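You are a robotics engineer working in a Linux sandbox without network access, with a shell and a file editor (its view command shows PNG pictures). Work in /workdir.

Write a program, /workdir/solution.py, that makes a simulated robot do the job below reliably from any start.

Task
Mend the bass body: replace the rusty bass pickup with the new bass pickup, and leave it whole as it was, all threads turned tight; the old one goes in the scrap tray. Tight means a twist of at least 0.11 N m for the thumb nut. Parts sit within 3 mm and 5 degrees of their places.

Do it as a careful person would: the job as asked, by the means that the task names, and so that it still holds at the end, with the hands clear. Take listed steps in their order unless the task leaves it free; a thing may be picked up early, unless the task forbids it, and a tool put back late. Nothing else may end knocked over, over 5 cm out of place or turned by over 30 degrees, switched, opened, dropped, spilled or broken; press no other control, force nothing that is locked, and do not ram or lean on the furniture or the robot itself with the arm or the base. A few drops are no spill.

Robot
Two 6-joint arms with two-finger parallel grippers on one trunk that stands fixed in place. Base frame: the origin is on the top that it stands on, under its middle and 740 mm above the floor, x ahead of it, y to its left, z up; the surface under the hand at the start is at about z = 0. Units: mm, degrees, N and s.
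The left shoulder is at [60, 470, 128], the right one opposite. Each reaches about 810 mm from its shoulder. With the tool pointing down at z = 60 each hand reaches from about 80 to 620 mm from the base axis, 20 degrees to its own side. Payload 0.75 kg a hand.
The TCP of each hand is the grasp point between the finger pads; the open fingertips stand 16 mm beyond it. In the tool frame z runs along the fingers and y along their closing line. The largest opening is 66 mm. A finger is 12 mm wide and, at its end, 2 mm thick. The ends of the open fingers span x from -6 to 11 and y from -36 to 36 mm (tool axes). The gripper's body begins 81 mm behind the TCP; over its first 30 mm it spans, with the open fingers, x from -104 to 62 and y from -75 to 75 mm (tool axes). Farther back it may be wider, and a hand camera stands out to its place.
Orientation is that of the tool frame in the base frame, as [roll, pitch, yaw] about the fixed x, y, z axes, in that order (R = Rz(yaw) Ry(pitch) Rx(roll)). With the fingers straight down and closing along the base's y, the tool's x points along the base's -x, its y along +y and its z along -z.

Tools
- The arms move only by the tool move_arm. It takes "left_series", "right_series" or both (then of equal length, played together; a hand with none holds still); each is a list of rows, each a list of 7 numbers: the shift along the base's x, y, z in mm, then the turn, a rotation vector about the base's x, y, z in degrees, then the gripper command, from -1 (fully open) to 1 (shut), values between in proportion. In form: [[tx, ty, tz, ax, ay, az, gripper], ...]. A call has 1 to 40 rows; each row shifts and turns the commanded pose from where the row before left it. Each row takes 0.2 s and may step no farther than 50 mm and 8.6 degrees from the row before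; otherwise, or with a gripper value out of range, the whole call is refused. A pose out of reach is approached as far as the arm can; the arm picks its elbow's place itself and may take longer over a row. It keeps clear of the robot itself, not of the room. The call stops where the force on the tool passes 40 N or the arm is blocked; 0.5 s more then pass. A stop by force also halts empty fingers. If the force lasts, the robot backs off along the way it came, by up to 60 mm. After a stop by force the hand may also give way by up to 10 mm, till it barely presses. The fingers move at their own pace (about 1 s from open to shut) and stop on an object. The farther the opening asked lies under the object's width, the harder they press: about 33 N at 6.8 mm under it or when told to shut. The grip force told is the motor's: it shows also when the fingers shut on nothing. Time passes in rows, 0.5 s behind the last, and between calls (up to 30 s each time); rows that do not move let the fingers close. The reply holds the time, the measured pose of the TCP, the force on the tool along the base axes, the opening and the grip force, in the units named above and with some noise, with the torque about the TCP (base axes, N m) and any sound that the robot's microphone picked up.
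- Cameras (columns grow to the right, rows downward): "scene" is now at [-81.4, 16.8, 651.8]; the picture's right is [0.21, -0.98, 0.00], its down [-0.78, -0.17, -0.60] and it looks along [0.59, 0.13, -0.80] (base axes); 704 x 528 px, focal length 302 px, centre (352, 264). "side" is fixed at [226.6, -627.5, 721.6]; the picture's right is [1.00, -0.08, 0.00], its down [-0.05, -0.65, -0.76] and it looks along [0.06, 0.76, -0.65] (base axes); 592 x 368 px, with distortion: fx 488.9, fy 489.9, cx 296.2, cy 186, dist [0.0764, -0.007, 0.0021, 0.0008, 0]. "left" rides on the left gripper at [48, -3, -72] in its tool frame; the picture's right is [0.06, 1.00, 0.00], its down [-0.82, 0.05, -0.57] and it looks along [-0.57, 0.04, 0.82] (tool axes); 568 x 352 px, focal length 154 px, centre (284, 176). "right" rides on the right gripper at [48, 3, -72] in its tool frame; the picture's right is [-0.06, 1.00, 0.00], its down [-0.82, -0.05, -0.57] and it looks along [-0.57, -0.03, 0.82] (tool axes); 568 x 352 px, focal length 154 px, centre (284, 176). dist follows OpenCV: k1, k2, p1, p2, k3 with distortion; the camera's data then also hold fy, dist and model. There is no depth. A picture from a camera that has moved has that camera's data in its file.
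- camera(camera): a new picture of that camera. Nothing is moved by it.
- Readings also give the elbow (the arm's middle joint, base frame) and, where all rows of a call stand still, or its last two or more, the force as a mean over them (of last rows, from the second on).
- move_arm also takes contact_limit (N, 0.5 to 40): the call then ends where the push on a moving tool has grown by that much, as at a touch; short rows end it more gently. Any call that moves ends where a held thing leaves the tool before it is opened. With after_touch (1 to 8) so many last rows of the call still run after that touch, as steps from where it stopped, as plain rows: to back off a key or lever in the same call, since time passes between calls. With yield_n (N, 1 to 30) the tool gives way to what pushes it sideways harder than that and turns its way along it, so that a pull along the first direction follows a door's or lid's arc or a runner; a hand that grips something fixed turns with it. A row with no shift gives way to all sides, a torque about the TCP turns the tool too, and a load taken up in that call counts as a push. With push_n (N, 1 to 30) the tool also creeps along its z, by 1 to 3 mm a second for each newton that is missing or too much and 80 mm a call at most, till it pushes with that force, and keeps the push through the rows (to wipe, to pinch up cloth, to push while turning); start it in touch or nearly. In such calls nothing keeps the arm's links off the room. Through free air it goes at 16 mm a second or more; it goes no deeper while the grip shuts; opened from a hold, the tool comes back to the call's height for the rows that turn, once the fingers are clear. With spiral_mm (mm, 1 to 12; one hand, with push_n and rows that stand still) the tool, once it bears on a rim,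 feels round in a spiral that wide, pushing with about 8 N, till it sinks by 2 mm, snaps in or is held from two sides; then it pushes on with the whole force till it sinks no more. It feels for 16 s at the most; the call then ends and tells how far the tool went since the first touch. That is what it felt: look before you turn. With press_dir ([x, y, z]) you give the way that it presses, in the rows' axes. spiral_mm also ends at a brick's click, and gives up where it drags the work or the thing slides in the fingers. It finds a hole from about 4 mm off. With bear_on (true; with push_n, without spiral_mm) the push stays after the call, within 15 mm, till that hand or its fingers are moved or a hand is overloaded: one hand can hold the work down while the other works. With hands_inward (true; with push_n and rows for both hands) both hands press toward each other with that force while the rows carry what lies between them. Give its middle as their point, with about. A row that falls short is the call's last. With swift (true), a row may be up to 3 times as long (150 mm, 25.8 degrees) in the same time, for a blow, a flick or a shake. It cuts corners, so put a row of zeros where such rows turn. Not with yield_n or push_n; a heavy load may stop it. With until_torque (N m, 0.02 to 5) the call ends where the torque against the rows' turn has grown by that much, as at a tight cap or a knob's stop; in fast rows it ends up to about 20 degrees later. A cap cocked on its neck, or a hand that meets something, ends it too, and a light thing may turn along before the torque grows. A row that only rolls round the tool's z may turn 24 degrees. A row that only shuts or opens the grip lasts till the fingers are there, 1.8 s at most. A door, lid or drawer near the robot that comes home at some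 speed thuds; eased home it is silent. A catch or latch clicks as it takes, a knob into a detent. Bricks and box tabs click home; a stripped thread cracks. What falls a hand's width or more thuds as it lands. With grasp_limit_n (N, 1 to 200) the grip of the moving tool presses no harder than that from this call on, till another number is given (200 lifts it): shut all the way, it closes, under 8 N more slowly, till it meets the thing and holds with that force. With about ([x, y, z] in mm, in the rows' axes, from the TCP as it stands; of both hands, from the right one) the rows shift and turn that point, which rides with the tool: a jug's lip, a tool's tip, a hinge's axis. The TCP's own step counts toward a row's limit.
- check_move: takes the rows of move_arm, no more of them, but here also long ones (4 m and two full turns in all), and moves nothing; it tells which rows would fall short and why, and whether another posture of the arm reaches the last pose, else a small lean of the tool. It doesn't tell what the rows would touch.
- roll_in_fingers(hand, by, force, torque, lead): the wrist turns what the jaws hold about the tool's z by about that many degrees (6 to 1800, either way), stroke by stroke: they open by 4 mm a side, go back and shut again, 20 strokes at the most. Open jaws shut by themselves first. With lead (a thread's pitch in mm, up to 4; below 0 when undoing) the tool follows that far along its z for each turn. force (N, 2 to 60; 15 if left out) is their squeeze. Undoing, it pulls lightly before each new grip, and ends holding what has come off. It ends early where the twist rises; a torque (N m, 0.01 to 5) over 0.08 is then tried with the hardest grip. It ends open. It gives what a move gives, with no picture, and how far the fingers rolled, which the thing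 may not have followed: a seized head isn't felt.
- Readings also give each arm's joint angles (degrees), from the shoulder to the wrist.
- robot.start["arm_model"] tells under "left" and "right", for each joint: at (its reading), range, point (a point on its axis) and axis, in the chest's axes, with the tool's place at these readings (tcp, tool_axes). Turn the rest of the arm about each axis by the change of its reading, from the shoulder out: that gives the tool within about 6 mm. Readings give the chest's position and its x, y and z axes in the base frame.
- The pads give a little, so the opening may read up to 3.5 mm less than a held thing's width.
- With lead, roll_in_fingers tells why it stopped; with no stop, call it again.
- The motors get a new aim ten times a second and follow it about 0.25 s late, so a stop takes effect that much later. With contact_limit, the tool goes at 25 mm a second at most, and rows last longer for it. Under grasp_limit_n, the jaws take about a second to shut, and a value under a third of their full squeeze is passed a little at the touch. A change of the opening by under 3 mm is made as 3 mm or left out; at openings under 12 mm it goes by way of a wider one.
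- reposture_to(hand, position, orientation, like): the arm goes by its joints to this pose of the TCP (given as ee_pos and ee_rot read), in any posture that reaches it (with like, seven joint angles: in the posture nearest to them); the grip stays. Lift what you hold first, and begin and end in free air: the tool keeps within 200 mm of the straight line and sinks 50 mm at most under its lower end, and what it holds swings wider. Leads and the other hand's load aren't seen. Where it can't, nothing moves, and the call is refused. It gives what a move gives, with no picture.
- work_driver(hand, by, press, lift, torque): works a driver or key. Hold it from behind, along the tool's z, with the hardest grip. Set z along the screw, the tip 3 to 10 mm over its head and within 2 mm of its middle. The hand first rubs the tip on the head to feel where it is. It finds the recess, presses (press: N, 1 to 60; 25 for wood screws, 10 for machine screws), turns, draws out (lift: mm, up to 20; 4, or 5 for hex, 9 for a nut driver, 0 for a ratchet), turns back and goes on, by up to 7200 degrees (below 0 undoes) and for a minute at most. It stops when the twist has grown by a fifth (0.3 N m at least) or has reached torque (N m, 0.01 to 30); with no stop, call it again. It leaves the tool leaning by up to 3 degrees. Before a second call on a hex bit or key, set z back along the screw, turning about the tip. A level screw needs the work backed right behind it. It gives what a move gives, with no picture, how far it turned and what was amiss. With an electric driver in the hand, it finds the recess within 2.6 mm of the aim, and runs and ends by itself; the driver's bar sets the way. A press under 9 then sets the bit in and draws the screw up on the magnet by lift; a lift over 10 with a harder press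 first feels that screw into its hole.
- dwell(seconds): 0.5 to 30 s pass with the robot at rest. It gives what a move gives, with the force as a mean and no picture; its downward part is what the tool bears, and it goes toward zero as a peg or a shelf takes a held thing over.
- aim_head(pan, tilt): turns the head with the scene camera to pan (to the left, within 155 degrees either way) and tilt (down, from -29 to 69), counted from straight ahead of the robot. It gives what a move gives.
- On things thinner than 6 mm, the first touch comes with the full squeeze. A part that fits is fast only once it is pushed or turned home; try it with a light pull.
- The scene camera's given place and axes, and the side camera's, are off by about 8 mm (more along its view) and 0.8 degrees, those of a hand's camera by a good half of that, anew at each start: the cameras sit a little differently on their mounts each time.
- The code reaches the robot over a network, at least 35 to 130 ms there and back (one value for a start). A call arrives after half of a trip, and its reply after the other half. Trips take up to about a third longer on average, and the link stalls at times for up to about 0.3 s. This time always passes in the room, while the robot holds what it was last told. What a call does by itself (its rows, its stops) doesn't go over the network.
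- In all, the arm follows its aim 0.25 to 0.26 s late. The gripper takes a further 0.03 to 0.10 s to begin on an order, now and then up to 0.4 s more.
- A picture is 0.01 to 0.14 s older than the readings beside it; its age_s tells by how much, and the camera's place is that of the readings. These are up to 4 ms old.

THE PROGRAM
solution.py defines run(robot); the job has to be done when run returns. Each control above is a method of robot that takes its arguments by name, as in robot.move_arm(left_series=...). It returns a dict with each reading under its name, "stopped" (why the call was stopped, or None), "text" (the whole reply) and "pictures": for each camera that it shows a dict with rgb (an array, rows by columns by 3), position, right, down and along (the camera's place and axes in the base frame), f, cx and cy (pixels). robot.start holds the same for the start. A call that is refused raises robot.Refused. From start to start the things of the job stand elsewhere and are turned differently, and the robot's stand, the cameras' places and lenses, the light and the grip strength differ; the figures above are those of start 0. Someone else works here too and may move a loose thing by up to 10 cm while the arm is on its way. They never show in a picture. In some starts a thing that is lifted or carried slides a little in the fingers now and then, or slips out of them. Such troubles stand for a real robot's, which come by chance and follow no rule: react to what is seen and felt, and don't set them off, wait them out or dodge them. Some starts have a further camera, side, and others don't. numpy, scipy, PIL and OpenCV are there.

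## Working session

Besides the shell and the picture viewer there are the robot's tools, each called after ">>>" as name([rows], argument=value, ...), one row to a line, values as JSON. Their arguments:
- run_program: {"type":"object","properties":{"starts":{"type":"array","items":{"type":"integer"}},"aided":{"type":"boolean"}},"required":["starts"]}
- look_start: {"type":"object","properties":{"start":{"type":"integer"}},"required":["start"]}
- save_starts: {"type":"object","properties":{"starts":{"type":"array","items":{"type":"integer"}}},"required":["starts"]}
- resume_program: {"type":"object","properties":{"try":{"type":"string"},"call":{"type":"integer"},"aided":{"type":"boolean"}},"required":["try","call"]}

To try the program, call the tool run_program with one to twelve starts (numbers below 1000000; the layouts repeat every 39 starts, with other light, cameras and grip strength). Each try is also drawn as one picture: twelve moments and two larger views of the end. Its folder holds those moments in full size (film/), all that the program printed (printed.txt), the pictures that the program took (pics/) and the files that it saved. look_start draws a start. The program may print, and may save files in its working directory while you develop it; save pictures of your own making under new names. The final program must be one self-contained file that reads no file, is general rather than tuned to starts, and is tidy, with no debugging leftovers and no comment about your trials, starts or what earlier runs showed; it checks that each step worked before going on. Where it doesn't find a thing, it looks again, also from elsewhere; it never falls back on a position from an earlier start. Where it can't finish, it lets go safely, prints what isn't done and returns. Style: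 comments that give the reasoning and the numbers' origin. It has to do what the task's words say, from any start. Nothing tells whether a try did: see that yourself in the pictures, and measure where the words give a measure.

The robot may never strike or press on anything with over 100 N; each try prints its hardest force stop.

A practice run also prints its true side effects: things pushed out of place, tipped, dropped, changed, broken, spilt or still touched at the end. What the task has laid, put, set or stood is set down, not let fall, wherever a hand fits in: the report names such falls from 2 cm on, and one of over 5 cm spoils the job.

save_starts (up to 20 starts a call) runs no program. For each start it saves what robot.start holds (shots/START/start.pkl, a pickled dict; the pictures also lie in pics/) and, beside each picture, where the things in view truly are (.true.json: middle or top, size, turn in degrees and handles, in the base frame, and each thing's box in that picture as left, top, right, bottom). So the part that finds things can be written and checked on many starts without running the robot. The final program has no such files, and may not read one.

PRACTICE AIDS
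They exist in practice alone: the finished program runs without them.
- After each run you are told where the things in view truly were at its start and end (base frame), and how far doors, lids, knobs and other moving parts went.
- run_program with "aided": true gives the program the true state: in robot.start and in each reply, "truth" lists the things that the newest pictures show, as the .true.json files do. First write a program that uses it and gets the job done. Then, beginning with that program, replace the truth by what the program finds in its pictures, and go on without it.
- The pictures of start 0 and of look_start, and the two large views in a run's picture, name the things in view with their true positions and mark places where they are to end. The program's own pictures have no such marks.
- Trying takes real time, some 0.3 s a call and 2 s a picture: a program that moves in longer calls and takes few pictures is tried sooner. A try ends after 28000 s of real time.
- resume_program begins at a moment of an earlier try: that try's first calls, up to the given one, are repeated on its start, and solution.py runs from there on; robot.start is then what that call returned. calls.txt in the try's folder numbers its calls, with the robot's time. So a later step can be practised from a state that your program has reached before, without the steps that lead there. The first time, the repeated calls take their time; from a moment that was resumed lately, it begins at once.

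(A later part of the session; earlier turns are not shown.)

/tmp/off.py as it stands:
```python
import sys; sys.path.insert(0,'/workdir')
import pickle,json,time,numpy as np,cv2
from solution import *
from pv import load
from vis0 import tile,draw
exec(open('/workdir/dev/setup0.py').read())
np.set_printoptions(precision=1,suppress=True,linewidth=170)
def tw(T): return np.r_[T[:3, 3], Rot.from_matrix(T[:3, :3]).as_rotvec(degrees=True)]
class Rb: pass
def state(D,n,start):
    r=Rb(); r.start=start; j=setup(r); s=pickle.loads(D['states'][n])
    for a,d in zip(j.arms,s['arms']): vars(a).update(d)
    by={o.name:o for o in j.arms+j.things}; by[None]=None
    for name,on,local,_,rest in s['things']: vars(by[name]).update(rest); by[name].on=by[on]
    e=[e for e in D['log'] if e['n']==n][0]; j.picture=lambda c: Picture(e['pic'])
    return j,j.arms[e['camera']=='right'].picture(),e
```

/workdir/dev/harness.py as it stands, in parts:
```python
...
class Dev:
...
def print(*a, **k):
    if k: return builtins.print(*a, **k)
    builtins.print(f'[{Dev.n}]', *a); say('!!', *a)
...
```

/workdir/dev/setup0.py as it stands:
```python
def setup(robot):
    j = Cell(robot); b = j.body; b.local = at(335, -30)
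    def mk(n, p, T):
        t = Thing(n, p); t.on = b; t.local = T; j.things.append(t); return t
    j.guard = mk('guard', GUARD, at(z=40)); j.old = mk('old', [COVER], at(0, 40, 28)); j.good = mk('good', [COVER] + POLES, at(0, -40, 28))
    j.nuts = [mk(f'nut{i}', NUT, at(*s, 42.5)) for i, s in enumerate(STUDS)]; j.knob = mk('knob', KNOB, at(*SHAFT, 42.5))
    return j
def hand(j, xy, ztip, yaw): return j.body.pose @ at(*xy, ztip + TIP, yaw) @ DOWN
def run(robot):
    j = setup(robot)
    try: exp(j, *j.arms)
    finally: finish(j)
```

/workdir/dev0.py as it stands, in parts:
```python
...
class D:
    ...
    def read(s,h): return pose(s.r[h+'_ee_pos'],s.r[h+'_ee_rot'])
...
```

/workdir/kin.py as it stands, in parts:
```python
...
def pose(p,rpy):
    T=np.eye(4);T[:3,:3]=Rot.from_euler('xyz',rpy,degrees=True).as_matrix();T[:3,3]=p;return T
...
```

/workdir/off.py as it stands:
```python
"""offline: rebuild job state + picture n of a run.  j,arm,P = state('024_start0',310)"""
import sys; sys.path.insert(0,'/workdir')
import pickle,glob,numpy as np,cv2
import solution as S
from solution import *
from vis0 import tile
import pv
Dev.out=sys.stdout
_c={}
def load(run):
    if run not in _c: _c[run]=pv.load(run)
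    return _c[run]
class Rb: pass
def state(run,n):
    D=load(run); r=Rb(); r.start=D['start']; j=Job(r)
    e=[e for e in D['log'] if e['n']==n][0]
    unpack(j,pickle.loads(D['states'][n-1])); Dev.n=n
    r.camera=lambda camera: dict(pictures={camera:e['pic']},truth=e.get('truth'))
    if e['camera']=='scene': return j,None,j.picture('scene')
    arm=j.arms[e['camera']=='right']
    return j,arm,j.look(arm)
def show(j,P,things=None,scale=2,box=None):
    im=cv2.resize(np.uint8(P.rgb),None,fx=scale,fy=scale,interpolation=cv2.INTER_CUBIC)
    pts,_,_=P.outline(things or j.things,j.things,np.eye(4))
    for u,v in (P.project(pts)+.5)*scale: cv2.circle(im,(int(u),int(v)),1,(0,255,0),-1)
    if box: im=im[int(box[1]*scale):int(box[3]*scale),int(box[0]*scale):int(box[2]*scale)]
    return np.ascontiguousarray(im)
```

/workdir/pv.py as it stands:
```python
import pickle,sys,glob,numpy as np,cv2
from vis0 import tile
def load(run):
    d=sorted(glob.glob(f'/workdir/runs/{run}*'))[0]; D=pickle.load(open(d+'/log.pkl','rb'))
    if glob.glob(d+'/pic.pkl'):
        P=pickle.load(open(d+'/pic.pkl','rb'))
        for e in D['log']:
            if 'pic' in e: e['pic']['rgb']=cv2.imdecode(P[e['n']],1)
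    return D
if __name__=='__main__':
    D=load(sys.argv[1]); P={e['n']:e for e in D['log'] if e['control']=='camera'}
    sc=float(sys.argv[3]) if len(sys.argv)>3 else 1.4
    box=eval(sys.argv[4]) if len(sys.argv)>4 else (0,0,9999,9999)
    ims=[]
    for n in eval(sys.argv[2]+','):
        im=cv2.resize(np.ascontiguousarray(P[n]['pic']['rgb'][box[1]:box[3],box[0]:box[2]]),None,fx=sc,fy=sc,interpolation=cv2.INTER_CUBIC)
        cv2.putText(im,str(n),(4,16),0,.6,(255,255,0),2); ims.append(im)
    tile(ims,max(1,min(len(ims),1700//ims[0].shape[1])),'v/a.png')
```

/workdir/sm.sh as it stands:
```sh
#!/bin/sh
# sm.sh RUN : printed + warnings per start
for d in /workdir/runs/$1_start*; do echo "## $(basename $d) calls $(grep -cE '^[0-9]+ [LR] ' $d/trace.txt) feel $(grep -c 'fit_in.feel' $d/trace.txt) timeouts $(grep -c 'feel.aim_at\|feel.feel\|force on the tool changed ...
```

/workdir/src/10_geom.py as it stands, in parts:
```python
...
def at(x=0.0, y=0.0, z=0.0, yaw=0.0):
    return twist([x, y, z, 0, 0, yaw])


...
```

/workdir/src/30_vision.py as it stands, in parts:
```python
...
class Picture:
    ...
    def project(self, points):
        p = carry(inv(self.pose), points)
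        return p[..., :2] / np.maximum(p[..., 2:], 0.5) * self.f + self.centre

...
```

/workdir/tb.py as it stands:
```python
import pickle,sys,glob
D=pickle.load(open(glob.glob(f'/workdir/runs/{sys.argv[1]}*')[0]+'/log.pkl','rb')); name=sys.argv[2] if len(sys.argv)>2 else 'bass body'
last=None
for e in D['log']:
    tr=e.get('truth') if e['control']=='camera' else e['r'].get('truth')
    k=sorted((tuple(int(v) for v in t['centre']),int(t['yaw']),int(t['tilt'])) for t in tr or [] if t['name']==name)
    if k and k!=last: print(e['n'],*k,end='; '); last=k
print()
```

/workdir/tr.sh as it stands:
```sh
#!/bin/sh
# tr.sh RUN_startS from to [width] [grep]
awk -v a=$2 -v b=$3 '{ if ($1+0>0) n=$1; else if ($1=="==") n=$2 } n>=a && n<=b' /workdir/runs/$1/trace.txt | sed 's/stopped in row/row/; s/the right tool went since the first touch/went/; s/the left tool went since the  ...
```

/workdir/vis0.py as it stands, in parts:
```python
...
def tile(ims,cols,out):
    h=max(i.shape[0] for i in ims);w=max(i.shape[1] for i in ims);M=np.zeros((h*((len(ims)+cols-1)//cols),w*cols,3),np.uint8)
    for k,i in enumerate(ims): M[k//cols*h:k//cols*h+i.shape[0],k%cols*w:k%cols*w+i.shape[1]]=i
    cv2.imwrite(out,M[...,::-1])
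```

>>> run_program(starts=[15,16,17,18,19,20,21,22,23,24], aided=true)

```text
start 15: the program ran to its end; ended at 1077 s after 582 calls; force stops 0; side effects: none; picture: runs/033_start15/film.png
truly, at the start (base frame, mm): bass pickguard middle [326.0, -40.0, 49.0], turned -90.0 degrees; bass pickup middle [335.0, -70.0, 42.0], turned -90.0 degrees; bass pickup middle [404.0, 418.0, 14.0], turned -46.0 degrees; thumb nut middle [403.0, 51.0, 48.0], turned -90.0 degrees; thumb nut middle [263.0, -107.0, 48.0], turned -90.0 degrees; volume knob middle [253.0, 43.0, 53.0], turned -90.0 degrees; rusty bass pickup middle [335.0, 10.0, 42.0], turned -90.0 degrees; scrap tray top [246.0, 287.0, 4.0], turned -124.0 degrees; bass body middle [336.0, -23.0, 27.0], turned -90.0 degrees; scrap tray middle [246.0, 287.0, 12.0], turned -124.0 degrees; bushing nut middle [275.0, -275.0, 20.0], turned -90.0 degrees; string retainer middle [321.0, -275.0, 14.0], turned 180.0 degrees; bushing nut middle [225.0, -275.0, 20.0], turned -90.0 degrees; bass body leaflet middle [609.0, -33.0, 139.0], turned -86.0 degrees; shipping label middle [280.0, 620.0, 75.0], turned -90.0 degrees; parts board middle [295.0, -305.0, 10.0], turned -90.0 degrees
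truly, at the end (base frame, mm): bass pickguard middle [320.0, -45.0, 49.0], turned -89.0 degrees; bass pickup middle [331.0, -75.0, 42.0], turned -88.0 degrees; bass pickup middle [328.0, 4.0, 42.0], turned -89.0 degrees; thumb nut middle [395.0, 48.0, 48.0], turned -58.0 degrees; thumb nut middle [259.0, -114.0, 48.0], turned -43.0 degrees; volume knob middle [246.0, 36.0, 53.0], turned -88.0 degrees; rusty bass pickup middle [242.0, 291.0, 18.0], turned -124.0 degrees; scrap tray top [246.0, 287.0, 4.0], turned -124.0 degrees; bushing nut middle [275.0, -275.0, 20.0], turned -90.0 degrees; bushing nut middle [225.0, -275.0, 20.0], turned -90.0 degrees; bushing nut middle [275.0, -330.0, 20.0], turned -90.0 degrees; bushing nut middle [225.0, -330.0, 20.0], turned -90.0 degrees; scrap tray middle [246.0, 287.0, 12.0], turned -124.0 degrees; string retainer middle [321.0, -275.0, 14.0], turned 180.0 degrees; truss rod cover middle [321.0, -329.0, 17.0], turned -90.0 degrees; parts board middle [295.0, -305.0, 10.0], turned -90.0 degrees
[431] thumb nut tightened with 0.30 N m
[532] thumb nut tightened with 0.25 N m
[578] The bass has its new pickup and is whole again.

start 16: the program ran to its end; ended at 1125 s after 586 calls; force stops 0; side effects: none; picture: runs/033_start16/film.png
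truly, at the start (base frame, mm): bass pickguard middle [326.0, -40.0, 49.0], turned -90.0 degrees; bass pickup middle [335.0, -70.0, 42.0], turned -90.0 degrees; bass pickup middle [383.0, 385.0, 14.0], turned 44.0 degrees; thumb nut middle [403.0, 51.0, 48.0], turned -90.0 degrees; thumb nut middle [263.0, -107.0, 48.0], turned -90.0 degrees; volume knob middle [253.0, 43.0, 53.0], turned -90.0 degrees; rusty bass pickup middle [335.0, 10.0, 42.0], turned -90.0 degrees; scrap tray top [252.0, 243.0, 4.0], turned -88.0 degrees; bass body middle [336.0, -23.0, 27.0], turned -90.0 degrees; scrap tray middle [252.0, 243.0, 12.0], turned -88.0 degrees; bushing nut middle [275.0, -275.0, 20.0], turned -90.0 degrees; string retainer middle [321.0, -275.0, 14.0], turned 180.0 degrees; bushing nut middle [225.0, -275.0, 20.0], turned -90.0 degrees; bass body leaflet middle [610.0, -49.0, 139.0], turned -100.0 degrees; parts board middle [295.0, -305.0, 10.0], turned -90.0 degrees; string nut middle [365.0, -305.0, 18.0], turned 0.0 degrees
truly, at the end (base frame, mm): bass pickguard middle [325.0, -43.0, 49.0], turned -89.0 degrees; bass pickup middle [335.0, -72.0, 42.0], turned -89.0 degrees; bass pickup middle [333.0, 8.0, 42.0], turned 91.0 degrees; thumb nut middle [401.0, 51.0, 48.0], turned -54.0 degrees; thumb nut middle [264.0, -110.0, 48.0], turned -40.0 degrees; volume knob middle [251.0, 40.0, 53.0], turned -89.0 degrees; rusty bass pickup middle [250.0, 245.0, 18.0], turned -88.0 degrees; scrap tray top [252.0, 243.0, 4.0], turned -88.0 degrees; bushing nut middle [225.0, -275.0, 20.0], turned -90.0 degrees; bushing nut middle [275.0, -275.0, 20.0], turned -90.0 degrees; bushing nut middle [225.0, -330.0, 20.0], turned -90.0 degrees; bushing nut middle [275.0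, -330.0, 20.0], turned -90.0 degrees; string retainer middle [321.0, -275.0, 14.0], turned 180.0 degrees; scrap tray middle [252.0, 243.0, 12.0], turned -88.0 degrees; parts board middle [295.0, -305.0, 10.0], turned -90.0 degrees; truss rod cover middle [321.0, -329.0, 17.0], turned -90.0 degrees
[446] thumb nut tightened with 0.33 N m
[556] thumb nut tightened with 0.26 N m
[581] The bass has its new pickup and is whole again.

start 17: the program ran to its end; ended at 1112 s after 602 calls; force stops 0; side effects: none; picture: runs/033_start17/film.png
truly, at the start (base frame, mm): bass pickguard middle [326.0, -40.0, 49.0], turned -90.0 degrees; bass pickup middle [335.0, -70.0, 42.0], turned -90.0 degrees; bass pickup middle [382.0, 230.0, 14.0], turned -153.0 degrees; thumb nut middle [403.0, 51.0, 48.0], turned -90.0 degrees; thumb nut middle [263.0, -107.0, 48.0], turned -90.0 degrees; volume knob middle [253.0, 43.0, 53.0], turned -90.0 degrees; rusty bass pickup middle [335.0, 10.0, 42.0], turned -90.0 degrees; scrap tray top [103.0, 152.0, 4.0], turned -84.0 degrees; bass body middle [336.0, -23.0, 27.0], turned -90.0 degrees; string retainer middle [321.0, -275.0, 14.0], turned 180.0 degrees; bushing nut middle [275.0, -275.0, 20.0], turned -90.0 degrees; bushing nut middle [225.0, -275.0, 20.0], turned -90.0 degrees; string nut middle [365.0, -305.0, 18.0], turned 0.0 degrees; bass body leaflet middle [599.0, -21.0, 139.0], turned -87.0 degrees; parts board middle [295.0, -305.0, 10.0], turned -90.0 degrees; truss rod cover middle [321.0, -329.0, 17.0], turned -90.0 degrees
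truly, at the end (base frame, mm): bass pickguard middle [322.0, -42.0, 49.0], turned -90.0 degrees; bass pickup middle [333.0, -72.0, 42.0], turned -89.0 degrees; bass pickup middle [332.0, 8.0, 42.0], turned -89.0 degrees; thumb nut middle [399.0, 50.0, 48.0], turned -57.0 degrees; thumb nut middle [262.0, -110.0, 48.0], turned -35.0 degrees; volume knob middle [249.0, 40.0, 53.0], turned -88.0 degrees; rusty bass pickup middle [105.0, 149.0, 18.0], turned -84.0 degrees; scrap tray top [103.0, 152.0, 4.0], turned -84.0 degrees; bushing nut middle [275.0, -275.0, 20.0], turned -90.0 degrees; bushing nut middle [225.0, -275.0, 20.0], turned -90.0 degrees; bushing nut middle [275.0, -330.0, 20.0], turned -90.0 degrees; bushing nut middle [225.0, -330.0, 20.0], turned -90.0 degrees; string retainer middle [321.0, -275.0, 14.0], turned 180.0 degrees; truss rod cover middle [321.0, -329.0, 17.0], turned -90.0 degrees; parts board middle [295.0, -305.0, 10.0], turned -90.0 degrees; string nut middle [365.0, -305.0, 18.0], turned 0.0 degrees
[450] thumb nut tightened with 0.26 N m
[558] thumb nut tightened with 0.26 N m
[598] The bass has its new pickup and is whole again.

start 18: the program ran to its end; ended at 1087 s after 581 calls; force stops 0; side effects: none; picture: runs/033_start18/film.png
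truly, at the start (base frame, mm): bass pickguard middle [326.0, -40.0, 49.0], turned -90.0 degrees; bass pickup middle [335.0, -70.0, 42.0], turned -90.0 degrees; bass pickup middle [104.0, 248.0, 14.0], turned -78.0 degrees; thumb nut middle [403.0, 51.0, 48.0], turned -90.0 degrees; thumb nut middle [263.0, -107.0, 48.0], turned -90.0 degrees; volume knob middle [253.0, 43.0, 53.0], turned -90.0 degrees; rusty bass pickup middle [335.0, 10.0, 42.0], turned -90.0 degrees; scrap tray top [345.0, 260.0, 4.0], turned 58.0 degrees; bass body middle [336.0, -23.0, 27.0], turned -90.0 degrees; scrap tray middle [345.0, 260.0, 12.0], turned 58.0 degrees; bass body leaflet middle [629.0, -39.0, 139.0], turned -94.0 degrees; string retainer middle [321.0, -275.0, 14.0], turned 180.0 degrees; bushing nut middle [275.0, -275.0, 20.0], turned -90.0 degrees; bushing nut middle [225.0, -275.0, 20.0], turned -90.0 degrees; string nut middle [365.0, -305.0, 18.0], turned 0.0 degrees; parts board middle [295.0, -305.0, 10.0], turned -90.0 degrees
truly, at the end (base frame, mm): bass pickguard middle [321.0, -44.0, 49.0], turned -89.0 degrees; bass pickup middle [332.0, -73.0, 42.0], turned -89.0 degrees; bass pickup middle [329.0, 7.0, 42.0], turned 91.0 degrees; thumb nut middle [397.0, 50.0, 48.0], turned -31.0 degrees; thumb nut middle [261.0, -112.0, 48.0], turned -38.0 degrees; volume knob middle [247.0, 38.0, 53.0], turned -90.0 degrees; rusty bass pickup middle [342.0, 265.0, 18.0], turned -122.0 degrees; scrap tray top [345.0, 260.0, 4.0], turned 58.0 degrees; bushing nut middle [275.0, -275.0, 20.0], turned -90.0 degrees; bushing nut middle [225.0, -275.0, 20.0], turned -90.0 degrees; bushing nut middle [275.0, -330.0, 20.0], turned -90.0 degrees; bushing nut middle [225.0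, -330.0, 20.0], turned -90.0 degrees; string retainer middle [321.0, -275.0, 14.0], turned 180.0 degrees; truss rod cover middle [321.0, -329.0, 17.0], turned -90.0 degrees; parts board middle [295.0, -305.0, 10.0], turned -90.0 degrees; string nut middle [365.0, -305.0, 18.0], turned 0.0 degrees
[443] thumb nut tightened with 0.27 N m
[550] thumb nut tightened with 0.27 N m
[576] The bass has its new pickup and is whole again.

start 19: the program ran to its end; ended at 1136 s after 616 calls; force stops 0; side effects: none; picture: runs/033_start19/film.png
truly, at the start (base frame, mm): bass pickguard middle [326.0, -40.0, 49.0], turned -90.0 degrees; bass pickup middle [335.0, -70.0, 42.0], turned -90.0 degrees; bass pickup middle [228.0, 375.0, 14.0], turned 141.0 degrees; thumb nut middle [403.0, 51.0, 48.0], turned -90.0 degrees; thumb nut middle [263.0, -107.0, 48.0], turned -90.0 degrees; volume knob middle [253.0, 43.0, 53.0], turned -90.0 degrees; rusty bass pickup middle [335.0, 10.0, 42.0], turned -90.0 degrees; scrap tray top [354.0, 297.0, 4.0], turned -92.0 degrees; bass body middle [336.0, -23.0, 27.0], turned -90.0 degrees; scrap tray middle [354.0, 297.0, 12.0], turned -92.0 degrees; bushing nut middle [275.0, -275.0, 20.0], turned -90.0 degrees; bushing nut middle [225.0, -275.0, 20.0], turned -90.0 degrees; string retainer middle [321.0, -275.0, 14.0], turned 180.0 degrees; parts board middle [295.0, -305.0, 10.0], turned -90.0 degrees; string nut middle [365.0, -305.0, 18.0], turned 0.0 degrees; bushing nut middle [275.0, -330.0, 20.0], turned -90.0 degrees
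truly, at the end (base frame, mm): bass pickguard middle [321.0, -41.0, 49.0], turned -89.0 degrees; bass pickup middle [332.0, -71.0, 42.0], turned -88.0 degrees; bass pickup middle [330.0, 9.0, 42.0], turned 92.0 degrees; thumb nut middle [397.0, 52.0, 48.0], turned -54.0 degrees; thumb nut middle [261.0, -110.0, 48.0], turned -1.0 degrees; volume knob middle [248.0, 40.0, 53.0], turned -89.0 degrees; rusty bass pickup middle [348.0, 300.0, 18.0], turned -92.0 degrees; scrap tray top [354.0, 297.0, 4.0], turned -92.0 degrees; bushing nut middle [225.0, -275.0, 20.0], turned -90.0 degrees; bushing nut middle [275.0, -275.0, 20.0], turned -90.0 degrees; bushing nut middle [225.0, -330.0, 20.0], turned -90.0 degrees; bushing nut middle [275.0, -330.0, 20.0], turned -90.0 degrees; string retainer middle [321.0, -275.0, 14.0], turned 180.0 degrees; parts board middle [295.0, -305.0, 10.0], turned -90.0 degrees; truss rod cover middle [321.0, -329.0, 17.0], turned -90.0 degrees; string nut middle [365.0, -305.0, 18.0], turned 0.0 degrees
[458] thumb nut tightened with 0.26 N m
[563] thumb nut tightened with 0.24 N m
[612] The bass has its new pickup and is whole again.

start 20: the program ran to its end; ended at 1160 s after 629 calls; force stops 0; side effects: none; picture: runs/033_start20/film.png
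truly, at the start (base frame, mm): bass pickguard middle [326.0, -40.0, 49.0], turned -90.0 degrees; bass pickup middle [335.0, -70.0, 42.0], turned -90.0 degrees; bass pickup middle [422.0, 293.0, 14.0], turned -40.0 degrees; thumb nut middle [403.0, 51.0, 48.0], turned -90.0 degrees; thumb nut middle [263.0, -107.0, 48.0], turned -90.0 degrees; volume knob middle [253.0, 43.0, 53.0], turned -90.0 degrees; rusty bass pickup middle [335.0, 10.0, 42.0], turned -90.0 degrees; scrap tray top [83.0, 179.0, 4.0], turned -100.0 degrees; bass body middle [336.0, -23.0, 27.0], turned -90.0 degrees; string retainer middle [321.0, -275.0, 14.0], turned 180.0 degrees; bushing nut middle [275.0, -275.0, 20.0], turned -90.0 degrees; bushing nut middle [225.0, -275.0, 20.0], turned -90.0 degrees; string nut middle [365.0, -305.0, 18.0], turned 0.0 degrees; parts board middle [295.0, -305.0, 10.0], turned -90.0 degrees; truss rod cover middle [321.0, -329.0, 17.0], turned -90.0 degrees; bushing nut middle [275.0, -330.0, 20.0], turned -90.0 degrees
truly, at the end (base frame, mm): bass pickguard middle [323.0, -42.0, 49.0], turned -89.0 degrees; bass pickup middle [333.0, -71.0, 42.0], turned -89.0 degrees; bass pickup middle [331.0, 9.0, 42.0], turned -89.0 degrees; thumb nut middle [398.0, 52.0, 48.0], turned -53.0 degrees; thumb nut middle [263.0, -111.0, 48.0], turned -42.0 degrees; volume knob middle [248.0, 39.0, 53.0], turned -87.0 degrees; rusty bass pickup middle [81.0, 186.0, 18.0], turned -100.0 degrees; scrap tray top [83.0, 179.0, 4.0], turned -100.0 degrees; bushing nut middle [275.0, -275.0, 20.0], turned -90.0 degrees; bushing nut middle [225.0, -275.0, 20.0], turned -90.0 degrees; bushing nut middle [275.0, -330.0, 20.0], turned -90.0 degrees; bushing nut middle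 [225.0, -330.0, 20.0], turned -90.0 degrees; string retainer middle [321.0, -275.0, 14.0], turned 180.0 degrees; parts board middle [295.0, -305.0, 10.0], turned -90.0 degrees; truss rod cover middle [321.0, -329.0, 17.0], turned -90.0 degrees; string nut middle [365.0, -305.0, 18.0], turned 0.0 degrees
[317] the new pickup is no longer where it was seen; trying again
[478] thumb nut tightened with 0.27 N m
[584] thumb nut tightened with 0.25 N m
[625] The bass has its new pickup and is whole again.

start 21: the program ran to its end; ended at 1180 s after 621 calls; force stops 0; side effects: none; picture: runs/033_start21/film.png
truly, at the start (base frame, mm): bass pickguard middle [326.0, -40.0, 49.0], turned -90.0 degrees; bass pickup middle [335.0, -70.0, 42.0], turned -90.0 degrees; bass pickup middle [149.0, 147.0, 14.0], turned 1.0 degrees; thumb nut middle [403.0, 51.0, 48.0], turned -90.0 degrees; thumb nut middle [263.0, -107.0, 48.0], turned -90.0 degrees; volume knob middle [253.0, 43.0, 53.0], turned -90.0 degrees; rusty bass pickup middle [335.0, 10.0, 42.0], turned -90.0 degrees; scrap tray top [450.0, 267.0, 4.0], turned -52.0 degrees; bass body middle [336.0, -23.0, 27.0], turned -90.0 degrees; string retainer middle [321.0, -275.0, 14.0], turned 180.0 degrees; bushing nut middle [275.0, -275.0, 20.0], turned -90.0 degrees; bushing nut middle [225.0, -275.0, 20.0], turned -90.0 degrees; string nut middle [365.0, -305.0, 18.0], turned 0.0 degrees; bass body leaflet middle [595.0, -107.0, 139.0], turned -93.0 degrees; parts board middle [295.0, -305.0, 10.0], turned -90.0 degrees; truss rod cover middle [321.0, -329.0, 17.0], turned -90.0 degrees
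truly, at the end (base frame, mm): bass pickguard middle [322.0, -46.0, 49.0], turned -89.0 degrees; bass pickup middle [332.0, -76.0, 42.0], turned -89.0 degrees; bass pickup middle [331.0, 4.0, 42.0], turned 91.0 degrees; thumb nut middle [399.0, 47.0, 48.0], turned -54.0 degrees; thumb nut middle [261.0, -113.0, 48.0], turned -31.0 degrees; volume knob middle [249.0, 37.0, 53.0], turned -89.0 degrees; rusty bass pickup middle [449.0, 268.0, 18.0], turned -52.0 degrees; scrap tray top [450.0, 267.0, 4.0], turned -52.0 degrees; bushing nut middle [275.0, -275.0, 20.0], turned -90.0 degrees; bushing nut middle [225.0, -275.0, 20.0], turned -90.0 degrees; bushing nut middle [275.0, -330.0, 20.0], turned -90.0 degrees; bushing nut middle [225.0, -330.0, 20.0], turned -90.0 degrees; string retainer middle [321.0, -275.0, 14.0], turned 180.0 degrees; truss rod cover middle [321.0, -329.0, 17.0], turned -90.0 degrees; parts board middle [295.0, -305.0, 10.0], turned -90.0 degrees; string nut middle [365.0, -305.0, 18.0], turned 0.0 degrees
[454] thumb nut tightened with 0.26 N m
[475] the thumb nut didn't go in; trying again
[578] thumb nut tightened with 0.25 N m
[617] The bass has its new pickup and is whole again.

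start 22: the program ran to its end; ended at 1187 s after 616 calls; force stops 0; side effects: none; picture: runs/033_start22/film.png
truly, at the start (base frame, mm): bass pickguard middle [326.0, -40.0, 49.0], turned -90.0 degrees; bass pickup middle [335.0, -70.0, 42.0], turned -90.0 degrees; bass pickup middle [483.0, 333.0, 14.0], turned 129.0 degrees; thumb nut middle [403.0, 51.0, 48.0], turned -90.0 degrees; thumb nut middle [263.0, -107.0, 48.0], turned -90.0 degrees; volume knob middle [253.0, 43.0, 53.0], turned -90.0 degrees; rusty bass pickup middle [335.0, 10.0, 42.0], turned -90.0 degrees; scrap tray top [156.0, 279.0, 4.0], turned 115.0 degrees; bass body middle [336.0, -23.0, 27.0], turned -90.0 degrees; bushing nut middle [275.0, -275.0, 20.0], turned -90.0 degrees; string retainer middle [321.0, -275.0, 14.0], turned 180.0 degrees; bushing nut middle [225.0, -275.0, 20.0], turned -90.0 degrees; scrap tray middle [156.0, 279.0, 12.0], turned 115.0 degrees; parts board middle [295.0, -305.0, 10.0], turned -90.0 degrees; string nut middle [365.0, -305.0, 18.0], turned 0.0 degrees; bass body leaflet middle [582.0, 56.0, 139.0], turned -93.0 degrees
truly, at the end (base frame, mm): bass pickguard middle [323.0, -42.0, 49.0], turned -90.0 degrees; bass pickup middle [333.0, -73.0, 42.0], turned -90.0 degrees; bass pickup middle [333.0, 7.0, 42.0], turned 90.0 degrees; thumb nut middle [401.0, 49.0, 48.0], turned -16.0 degrees; thumb nut middle [261.0, -110.0, 48.0], turned -42.0 degrees; volume knob middle [251.0, 40.0, 53.0], turned -96.0 degrees; rusty bass pickup middle [153.0, 283.0, 18.0], turned -65.0 degrees; scrap tray top [156.0, 279.0, 4.0], turned 115.0 degrees; bushing nut middle [275.0, -275.0, 20.0], turned -90.0 degrees; bushing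 nut middle [225.0, -275.0, 20.0], turned -90.0 degrees; bushing nut middle [275.0, -330.0, 20.0], turned -90.0 degrees; bushing nut middle [225.0, -330.0, 20.0], turned -90.0 degrees; string retainer middle [321.0, -275.0, 14.0], turned 180.0 degrees; parts board middle [295.0, -305.0, 10.0], turned -90.0 degrees; truss rod cover middle [321.0, -329.0, 17.0], turned -90.0 degrees; string nut middle [365.0, -305.0, 18.0], turned 0.0 degrees
[457] thumb nut tightened with 0.26 N m
[570] thumb nut tightened with 0.27 N m
[612] The bass has its new pickup and is whole again.

start 23: the program ran to its end; ended at 1137 s after 607 calls; force stops 0; side effects: none; picture: runs/033_start23/film.png
truly, at the start (base frame, mm): bass pickguard middle [326.0, -40.0, 49.0], turned -90.0 degrees; bass pickup middle [335.0, -70.0, 42.0], turned -90.0 degrees; bass pickup middle [208.0, 253.0, 14.0], turned 104.0 degrees; thumb nut middle [403.0, 51.0, 48.0], turned -90.0 degrees; thumb nut middle [263.0, -107.0, 48.0], turned -90.0 degrees; volume knob middle [253.0, 43.0, 53.0], turned -90.0 degrees; rusty bass pickup middle [335.0, 10.0, 42.0], turned -90.0 degrees; scrap tray top [415.0, 261.0, 4.0], turned -148.0 degrees; bass body middle [336.0, -23.0, 27.0], turned -90.0 degrees; string retainer middle [321.0, -275.0, 14.0], turned 180.0 degrees; bushing nut middle [275.0, -275.0, 20.0], turned -90.0 degrees; bushing nut middle [225.0, -275.0, 20.0], turned -90.0 degrees; string nut middle [365.0, -305.0, 18.0], turned 0.0 degrees; scrap tray middle [415.0, 261.0, 12.0], turned -148.0 degrees; parts board middle [295.0, -305.0, 10.0], turned -90.0 degrees; truss rod cover middle [321.0, -329.0, 17.0], turned -90.0 degrees
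truly, at the end (base frame, mm): bass pickguard middle [322.0, -44.0, 49.0], turned -90.0 degrees; bass pickup middle [332.0, -74.0, 42.0], turned -90.0 degrees; bass pickup middle [332.0, 6.0, 42.0], turned 90.0 degrees; thumb nut middle [400.0, 47.0, 48.0], turned -71.0 degrees; thumb nut middle [261.0, -111.0, 48.0], turned -40.0 degrees; volume knob middle [250.0, 38.0, 53.0], turned -90.0 degrees; rusty bass pickup middle [411.0, 264.0, 18.0], turned -148.0 degrees; scrap tray top [415.0, 261.0, 4.0], turned -148.0 degrees; bushing nut middle [275.0, -275.0, 20.0], turned -90.0 degrees; bushing nut middle [225.0, -275.0, 20.0], turned -90.0 degrees; bushing nut middle [275.0, -330.0, 20.0], turned -90.0 degrees; bushing nut middle [225.0, -330.0, 20.0], turned -90.0 degrees; string retainer middle [321.0, -275.0, 14.0], turned 180.0 degrees; truss rod cover middle [321.0, -329.0, 17.0], turned -90.0 degrees; parts board middle [295.0, -305.0, 10.0], turned -90.0 degrees; string nut middle [365.0, -305.0, 18.0], turned 0.0 degrees
[316] the new pickup slipped out of the fingers; trying again
[475] thumb nut tightened with 0.29 N m
[580] thumb nut tightened with 0.24 N m
[602] The bass has its new pickup and is whole again.

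start 24: the program ran to its end; ended at 1132 s after 608 calls; force stops 0; side effects: none; picture: runs/033_start24/film.png
truly, at the start (base frame, mm): bass pickguard middle [326.0, -40.0, 49.0], turned -90.0 degrees; bass pickup middle [335.0, -70.0, 42.0], turned -90.0 degrees; bass pickup middle [165.0, 311.0, 14.0], turned 172.0 degrees; thumb nut middle [403.0, 51.0, 48.0], turned -90.0 degrees; thumb nut middle [263.0, -107.0, 48.0], turned -90.0 degrees; volume knob middle [253.0, 43.0, 53.0], turned -90.0 degrees; rusty bass pickup middle [335.0, 10.0, 42.0], turned -90.0 degrees; scrap tray top [320.0, 252.0, 4.0], turned -8.0 degrees; bass body middle [336.0, -23.0, 27.0], turned -90.0 degrees; bass body leaflet middle [586.0, -51.0, 139.0], turned -94.0 degrees; scrap tray middle [320.0, 252.0, 12.0], turned -8.0 degrees; string retainer middle [321.0, -275.0, 14.0], turned 180.0 degrees; bushing nut middle [275.0, -275.0, 20.0], turned -90.0 degrees; bushing nut middle [225.0, -275.0, 20.0], turned -90.0 degrees; string nut middle [365.0, -305.0, 18.0], turned 0.0 degrees; parts board middle [295.0, -305.0, 10.0], turned -90.0 degrees
truly, at the end (base frame, mm): bass pickguard middle [323.0, -42.0, 49.0], turned -90.0 degrees; bass pickup middle [333.0, -72.0, 42.0], turned -89.0 degrees; bass pickup middle [332.0, 8.0, 42.0], turned -89.0 degrees; thumb nut middle [400.0, 50.0, 48.0], turned -58.0 degrees; thumb nut middle [262.0, -110.0, 48.0], turned -37.0 degrees; volume knob middle [250.0, 40.0, 53.0], turned -90.0 degrees; rusty bass pickup middle [319.0, 255.0, 18.0], turned 172.0 degrees; scrap tray top [320.0, 252.0, 4.0], turned -8.0 degrees; bushing nut middle [225.0, -275.0, 20.0], turned -90.0 degrees; bushing nut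 middle [275.0, -275.0, 20.0], turned -90.0 degrees; bushing nut middle [225.0, -330.0, 20.0], turned -90.0 degrees; bushing nut middle [275.0, -330.0, 20.0], turned -90.0 degrees; string retainer middle [321.0, -275.0, 14.0], turned 180.0 degrees; parts board middle [295.0, -305.0, 10.0], turned -90.0 degrees; truss rod cover middle [321.0, -329.0, 17.0], turned -90.0 degrees; scrap tray middle [320.0, 252.0, 12.0], turned -8.0 degrees
[447] thumb nut tightened with 0.31 N m
[562] thumb nut tightened with 0.25 N m
[604] The bass has its new pickup and is whole again.
```

```bash
cd /workdir; ./sm.sh 033 | grep '##'; for s in 15 16 17 18 19 20 21 22 23 24; do python3 tb.py 033_start$s "volume knob" | python3 -c "
import sys,re
last=None;o=[]
for m in re.finditer(r'(\d+) \(\((\d+), (-?\d+), (\d+)\), (-?\d+), (\d+)\)',sys.stdin.read()):
    if m[5]!=last: o.append(f'{m[1]}:{m[5]}(z{m[4]})'); last=m[5]
print(*o)"; done; ./tr.sh 033_start21 460 478 140
```

```text
## 033_start15 calls 479 feel 0 timeouts 0 unsure 8
## 033_start16 calls 484 feel 2 timeouts 0 unsure 8
## 033_start17 calls 500 feel 3 timeouts 0 unsure 8
## 033_start18 calls 480 feel 0 timeouts 0 unsure 8
## 033_start19 calls 512 feel 2 timeouts 0 unsure 8
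## 033_start20 calls 519 feel 1 timeouts 0 unsure 12
## 033_start21 calls 518 feel 4 timeouts 0 unsure 13
## 033_start22 calls 512 feel 6 timeouts 2 unsure 9
## 033_start23 calls 502 feel 3 timeouts 0 unsure 12
## 033_start24 calls 505 feel 3 timeouts 0 unsure 8
1:-90(z53) 92:-89(z50) 413:-88(z50) 542:-89(z76) 544:-88(z75)
1:-90(z53) 209:-89(z50)
1:-90(z53) 369:-89(z50) 582:-88(z54)
1:-90(z53) 23:-91(z57) 388:-90(z50)
1:-90(z53) 374:-89(z50)
1:-90(z53) 82:-89(z50) 236:-88(z50) 608:-87(z54)
1:-90(z53) 164:-89(z50)
1:-90(z53) 28:-91(z75) 478:-90(z50) 585:-91(z69) 593:-92(z54) 595:-95(z54) 596:-96(z54)
1:-90(z53)
1:-90(z53) 35:-91(z50) 50:-90(z50) 53:-91(z50) 91:-90(z50)
460   look [0.0 -0.1 0.1 0.1 -0.3 -0.1] 224/236 
460   refit thumb nut [-0.1 -0.3 0.1] 40/40 
461 L take.go [72.5 137.5 46.6|-0.2 -0.2 -0.2] F[1 -0 1] g33.3 
462   look [0.1 -0.3 0.0 -0.1 0.0 0.0] 165/180 
462   refit thumb nut [-0.1 0.0 0.0] 37/40 
463 L take.settle [72.2 138.0 42.6|0.1 0.2 0.0] F[3 -3 0] g33.3 
464 L take.jaws [72.0 138.0 42.5|0.2 0.2 0.0] F[2 -2 1] g16.5 
465 L rise_to.go *[72.4 138.4 56.4|0.3 -0.2 0.0] F[2 -2 -2] g16.5 
466 L wind.roll *[72.0 139.1 58.8|0.6 -0.1 115.2] F[-1 0 -2] g16.5 
467 L bring.go *[67.4 79.4 62.7|-0.3 0.0 110.9] F[-4 5 -2] g16.5 
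468   look [0.0 1.0 0.9 -0.2 0.1 0.0] 251/283 
468   refit thumb nut [0.2 -0.4 1.5] 16/22 
469 L fit_in.go *[63.9 84.8 55.6|0.1 -0.3 111.0] F[5 -6 0] g16.5 
470   look [0.1 -0.2 0.0 0.1 0.1 0.1] 213/249 
470   refit thumb nut [0.2 -0.3 0.5] 17/22 
471 L fit_in.settle *[62.4 84.4 54.5|0.4 -0.5 111.0] F[-0 2 -2] g16.5 
472 L fit_in.dip *[62.8 83.9 52.7|0.4 -0.5 111.1] F[-2 2 6] g16.5 
473 L fit_in.bear *[62.8 83.8 52.7|0.4 -0.5 111.1] F[-3 4 5] g16.5 
474 L fit_in.bear *[62.8 83.7 52.6|0.3 -0.4 111.1] F[1 -1 11] g16.5 
475 L fit_in.feel *[52.8 92.1 45.4|0.9 -1.5 111.3] F[1 -2 2] g16.5 went: [-9.7, 7.8, -7.4] | SANK!
!! the thumb nut didn't go in; trying again
476 L rise_to.go *[52.5 92.3 81.7|1.4 -2.0 111.2] F[1 -3 -2] g16.5 
477 L rise_to.go *[52.2 92.1 86.2|0.9 -1.3 111.3] F[5 -6 0] g16.5 
478 L wind.roll *[52.2 92.2 85.8|0.8 -1.2 110.4] F[5 -7 -0] g16.5 
```

```bash
cd /workdir; grep -n "refit new pickup\|refit volume" runs/033_start22/trace.txt | cut -c1-60 | tr '\n' ';'; ./tr.sh 033_start22 575 612 140
```

```text
31:29   refit volume knob [-0.5 0.1 0.9 0.0 0.0 0.0] 23/30 ;331:309   refit new pickup [1.9 0.1 -2.1 -0.1 -1.1 2.2] 108/;334:311   refit new pickup [-2.8 -0.4 0.7 0.4 1.9 -0.5] 118/;337:313   refit new pickup [0.1 0.5 0.8 0.8 -0.6 0.2] 116/12;340:315   refit new pickup [0.3 0.0 0.1 -0.1 -0.4 0.0] 113/1;347:321   refit new pickup [-0.4 0.0 0.2 -0.3 0.5 0.1] 102/1;350:323   refit new pickup [0.2 -0.1 -0.1 -0.2 -0.2 0.0] 95/;363:335   refit new pickup [1.0 0.7 -1.9 -0.4 -2.6 0.1] 91/1;629:573   refit volume knob [-0.4 -0.6 0.4 0.0 0.0 0.0] 53/6;630:573   refit volume knob [0.0 0.0 0.0 0.0 0.0 0.0] 9/60 F;631:573   refit volume knob [0.0 0.0 0.0 0.0 0.0 0.0] 20/60 ;632:573   refit volume knob [0.6 -0.6 0.4 0.0 0.0 0.0] 53/60;635:575   refit volume knob [-0.2 0.1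 0.2 0.0 0.0 0.0] 50/60;638:577   refit volume knob [-0.3 0.0 0.1 0.0 0.0 0.0] 52/60;646:584   refit volume knob [-0.9 0.1 0.4 0.0 0.0 0.0] 23/30;649:586   refit volume knob [0.1 -0.1 -0.1 0.0 0.0 0.0] 24/3;575   look [0.1 -0.3 0.1 0.1 0.1 -0.1] 220/275 
575   refit volume knob [-0.2 0.1 0.2] 50/60 
576 L take.go [-61.6 139.7 47.2|0.3 -0.6 0.3] F[-0 0 1] g35.7 
577   look [0.0 -0.2 0.1 0.0 -0.1 0.0] 183/205 
577   refit volume knob [-0.3 0.0 0.1] 52/60 
578 L take.settle [-60.6 138.2 47.2|0.0 -0.2 0.3] F[0 -1 -0] g35.7 
579 L take.settle [-58.9 138.9 45.7|0.0 0.1 -0.3] F[1 -1 0] g35.7 
580 L take.settle [-59.6 138.5 45.6|0.0 0.1 -0.3] F[0 -0 -0] g35.7 
581 L take.jaws [-60.4 137.7 45.6|-0.1 0.2 0.2] F[1 -2 0] g20.1 
582 L rise_to.go *[-61.3 136.3 65.5|-0.1 0.1 0.1] F[1 -1 -3] g20.1 
583 L bring.go *[-83.2 72.5 64.1|-0.1 0.3 0.2] F[-2 5 -1] g20.1 
584   look [0.0 -0.4 1.0 0.5 0.2 0.1] 282/357 
584   refit volume knob [-0.9 0.1 0.4] 23/30 
585 L fit_in.go *[-81.5 72.7 60.5|-0.1 0.2 -0.1] F[1 -1 1] g20.1 
586   look [-0.2 0.0 0.1 -0.1 0.0 0.1] 278/349 
586   refit volume knob [0.1 -0.1 -0.1] 24/30 
587 L fit_in.dip *[-82.0 73.5 56.6|0.1 -0.2 0.0] F[0 -2 7] g20.1 
588 L fit_in.bear *[-82.0 73.5 56.6|0.1 -0.2 0.0] F[-0 -1 8] g20.1 
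589 L fit_in.feel *[-83.7 72.8 46.2|-0.2 -0.2 -0.1] F[-1 1 1] g20.1 went: [-1.8, -0.7, -10.2] | SANK!
590 L knob_on.bear *[-83.6 72.8 45.8|-0.2 -0.2 0.0] F[-0 0 15] g20.1 
591 L knob_on.bear *[-83.6 72.8 45.7|-0.2 -0.1 0.0] F[1 -2 17] g20.1 
592 L knob_on.bear *[-83.7 73.1 45.6|-0.2 -0.1 0.0] F[1 -3 21] g20.1 
593 L knob_on.bear *[-83.7 73.0 44.2|-0.3 0.1 -0.1] F[1 -6 22] g20.1 
594 L knob_on.bear *[-83.7 72.8 42.9|-0.3 0.2 0.0] F[2 -3 22] g19.7 
595 L knob_on.bear *[-84.3 73.0 38.5|-0.2 0.3 -0.2] F[3 -7 26] g19.7 
596 L knob_on.bear *[-84.3 72.9 38.6|-0.2 0.3 -0.4] F[1 -2 10] g19.7 
597 L let_go.jaws [-84.3 72.7 43.5|-0.2 0.5 -0.2] F[-1 2 -0] g47.6 
598 L rise_to.go [-84.0 72.8 66.6|0.0 0.1 -0.2] F[0 -1 -1] g47.6 
599 L rise_to.go [-83.9 72.9 84.9|0.0 0.0 -0.2] F[-0 -1 -3] g47.6 
600 L travel.go [-83.7 72.7 79.9|-0.1 0.2 -0.3] F[0 -1 2] g47.6 
601 L press_knob.jaws [-83.6 73.2 78.6|-0.1 0.0 -0.3] F[-1 2 0] g0.0 
602   look [-0.3 0.0 -0.2 -0.1 -0.1 -0.2] 184/277 
603 L press_knob.settle [-79.0 73.5 71.2|-0.5 1.0 0.2] F[0 -3 1] g0.0 
604 L press_knob.settle [-78.9 72.9 71.1|-0.5 1.2 0.0] F[1 -2 0] g0.0 
605 L touch_down.dip [-79.8 73.3 65.2|-0.3 0.8 0.0] F[0 0 1] g0.0 
606 L touch_down.dip [-79.9 73.2 64.9|-0.3 0.8 0.0] F[0 -1 7] g0.0 
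607 L press_knob.bear [-79.9 73.3 64.8|-0.3 0.9 0.1] F[0 -2 16] g0.0 
608 L press_knob.bear [-80.0 73.5 64.8|-0.2 1.2 0.1] F[1 -3 19] g0.0 
609 L press_knob.bear [-80.1 73.7 64.7|-0.2 1.2 0.1] F[1 -1 21] g0.0 
610 L press_knob.bear [-80.2 74.1 64.4|-0.3 1.3 0.1] F[2 -2 22] g0.0 
611 L press_knob.bear [-80.1 73.9 63.9|-0.4 1.4 0.1] F[2 -4 25] g0.0 heard: snap
612 L rise_to.go [-80.0 74.4 85.8|-0.4 1.5 0.1] F[1 -1 -3] g0.0 
!! The bass has its new pickup and is whole again.
== 612 (10, free_hand
```

```bash
cd /workdir; for d in runs/031_start* runs/033_start*; do echo -n "$(basename $d): "; grep -E 'knob_on.bear|press_knob.bear' $d/trace.txt | sed -E 's/^[0-9]+ L (.)[a-z_]*\.bear \*?\[[^ ]+ [^ ]+ ([^|]+)\|.*F\[[^ ]+ [^ ]+ ([^]]+)\].*g[0-9.]+ ?(heard: snap)?/\1\2@\3\4/; s/heard: snap/ SNAP/' | tr '\n' ' '; echo; done; python3 - <<'E'
import sys; sys.path.insert(0,'/workdir')
from off import *
import io; Dev.out=io.StringIO()
ims=[]
for run,n,name,r in [('033_start22',575,'knob',24),('033_start22',577,'knob',30),('033_start22',602,'knob',30),('033_start22',311,'new',70),('033_start22',313,'new',90),('033_start22',335,'new',70)]:
    j,arm,P=state(run,n); t=getattr(j,name); u,v=P.project((t.pose@at(z=18))[:3,3]).astype(int)
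    im=np.uint8(P.rgb)[max(v-r,0):v+r,max(u-r,0):u+r]; im=np.uint8(255*(im/255.)**0.6)
    ims.append(cv2.resize(im,(420,420),interpolation=cv2.INTER_CUBIC))
tile(ims,3,'v/a.png')
E
```

```text
031_start10: k43.5@5 k43.3@15 k42.5@19 SNAP k42.5@6 
031_start12: k44.2@7 k43.9@15 k43.8@17 k42.9@22 SNAP k43.0@4 
031_start13: k43.2@3 k42.7@14 k41.8@16 SNAP k41.8@4 
031_start14: k43.3@7 k42.0@14 SNAP k42.0@11 
031_start4: k43.2@13 k43.1@16 k42.0@19 SNAP k42.0@8 
031_start6: k43.8@12 k43.7@16 k43.7@20 k42.7@22 SNAP k42.6@7 
031_start8: k43.1@9 k43.0@16 k42.9@20 k41.4@21 k38.4@22 k35.2@23 k35.3@6 p64.3@15 p64.2@20 p64.1@20 p63.2@22 SNAP 
031_start9: k43.9@5 k43.8@14 k43.7@18 k43.7@21 k43.4@22 k42.2@23 k42.3@3 p64.4@16 p64.3@17 p64.1@19 p63.8@21 p63.7@25 p63.7@28 p63.4@31 SNAP 
033_start15: k43.6@6 k43.4@15 k43.4@19 k43.3@22 k42.1@21 k39.4@22 k39.5@11 p64.1@16 p64.0@18 p64.0@21 p63.9@24 p63.9@27 p63.2@26 SNAP 
033_start16: k43.1@13 k43.0@16 k42.9@20 k41.7@22 SNAP k41.7@10 
033_start17: k43.4@8 k43.2@17 k43.2@21 k43.1@19 k42.0@23 k39.7@22 k39.7@7 p64.4@16 p64.3@20 p64.2@22 p63.2@23 SNAP 
033_start18: k43.9@12 k43.9@14 k43.8@18 k43.5@22 k41.0@22 SNAP k41.2@10 
033_start19: k44.5@15 k44.5@17 k44.4@20 k44.1@23 k43.4@23 k39.4@24 k39.4@11 p64.5@15 p64.5@17 p64.4@20 p63.7@21 p62.4@23 SNAP 
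033_start20: k43.6@10 k43.5@16 k43.4@19 k42.6@22 k39.8@21 k37.5@34 k37.8@9 p64.3@15 p64.3@17 p64.2@20 p63.0@22 SNAP 
033_start21: k44.4@10 k44.4@17 k44.3@20 k43.5@22 k42.5@21 k40.5@22 k40.6@5 p64.6@16 p64.6@19 p64.5@22 p63.7@25 SNAP 
033_start22: k45.8@15 k45.7@17 k45.6@21 k44.2@22 k42.9@22 k38.5@26 k38.6@10 p64.8@16 p64.8@19 p64.7@21 p64.4@22 p63.9@25 SNAP 
033_start23: k43.6@12 k42.7@18 SNAP k42.7@9 
033_start24: k44.0@7 k43.9@16 k43.9@16 k43.8@20 k43.5@23 k40.8@22 k40.9@8 p64.6@17 p64.4@19 p64.4@19 p63.7@25 SNAP 
```

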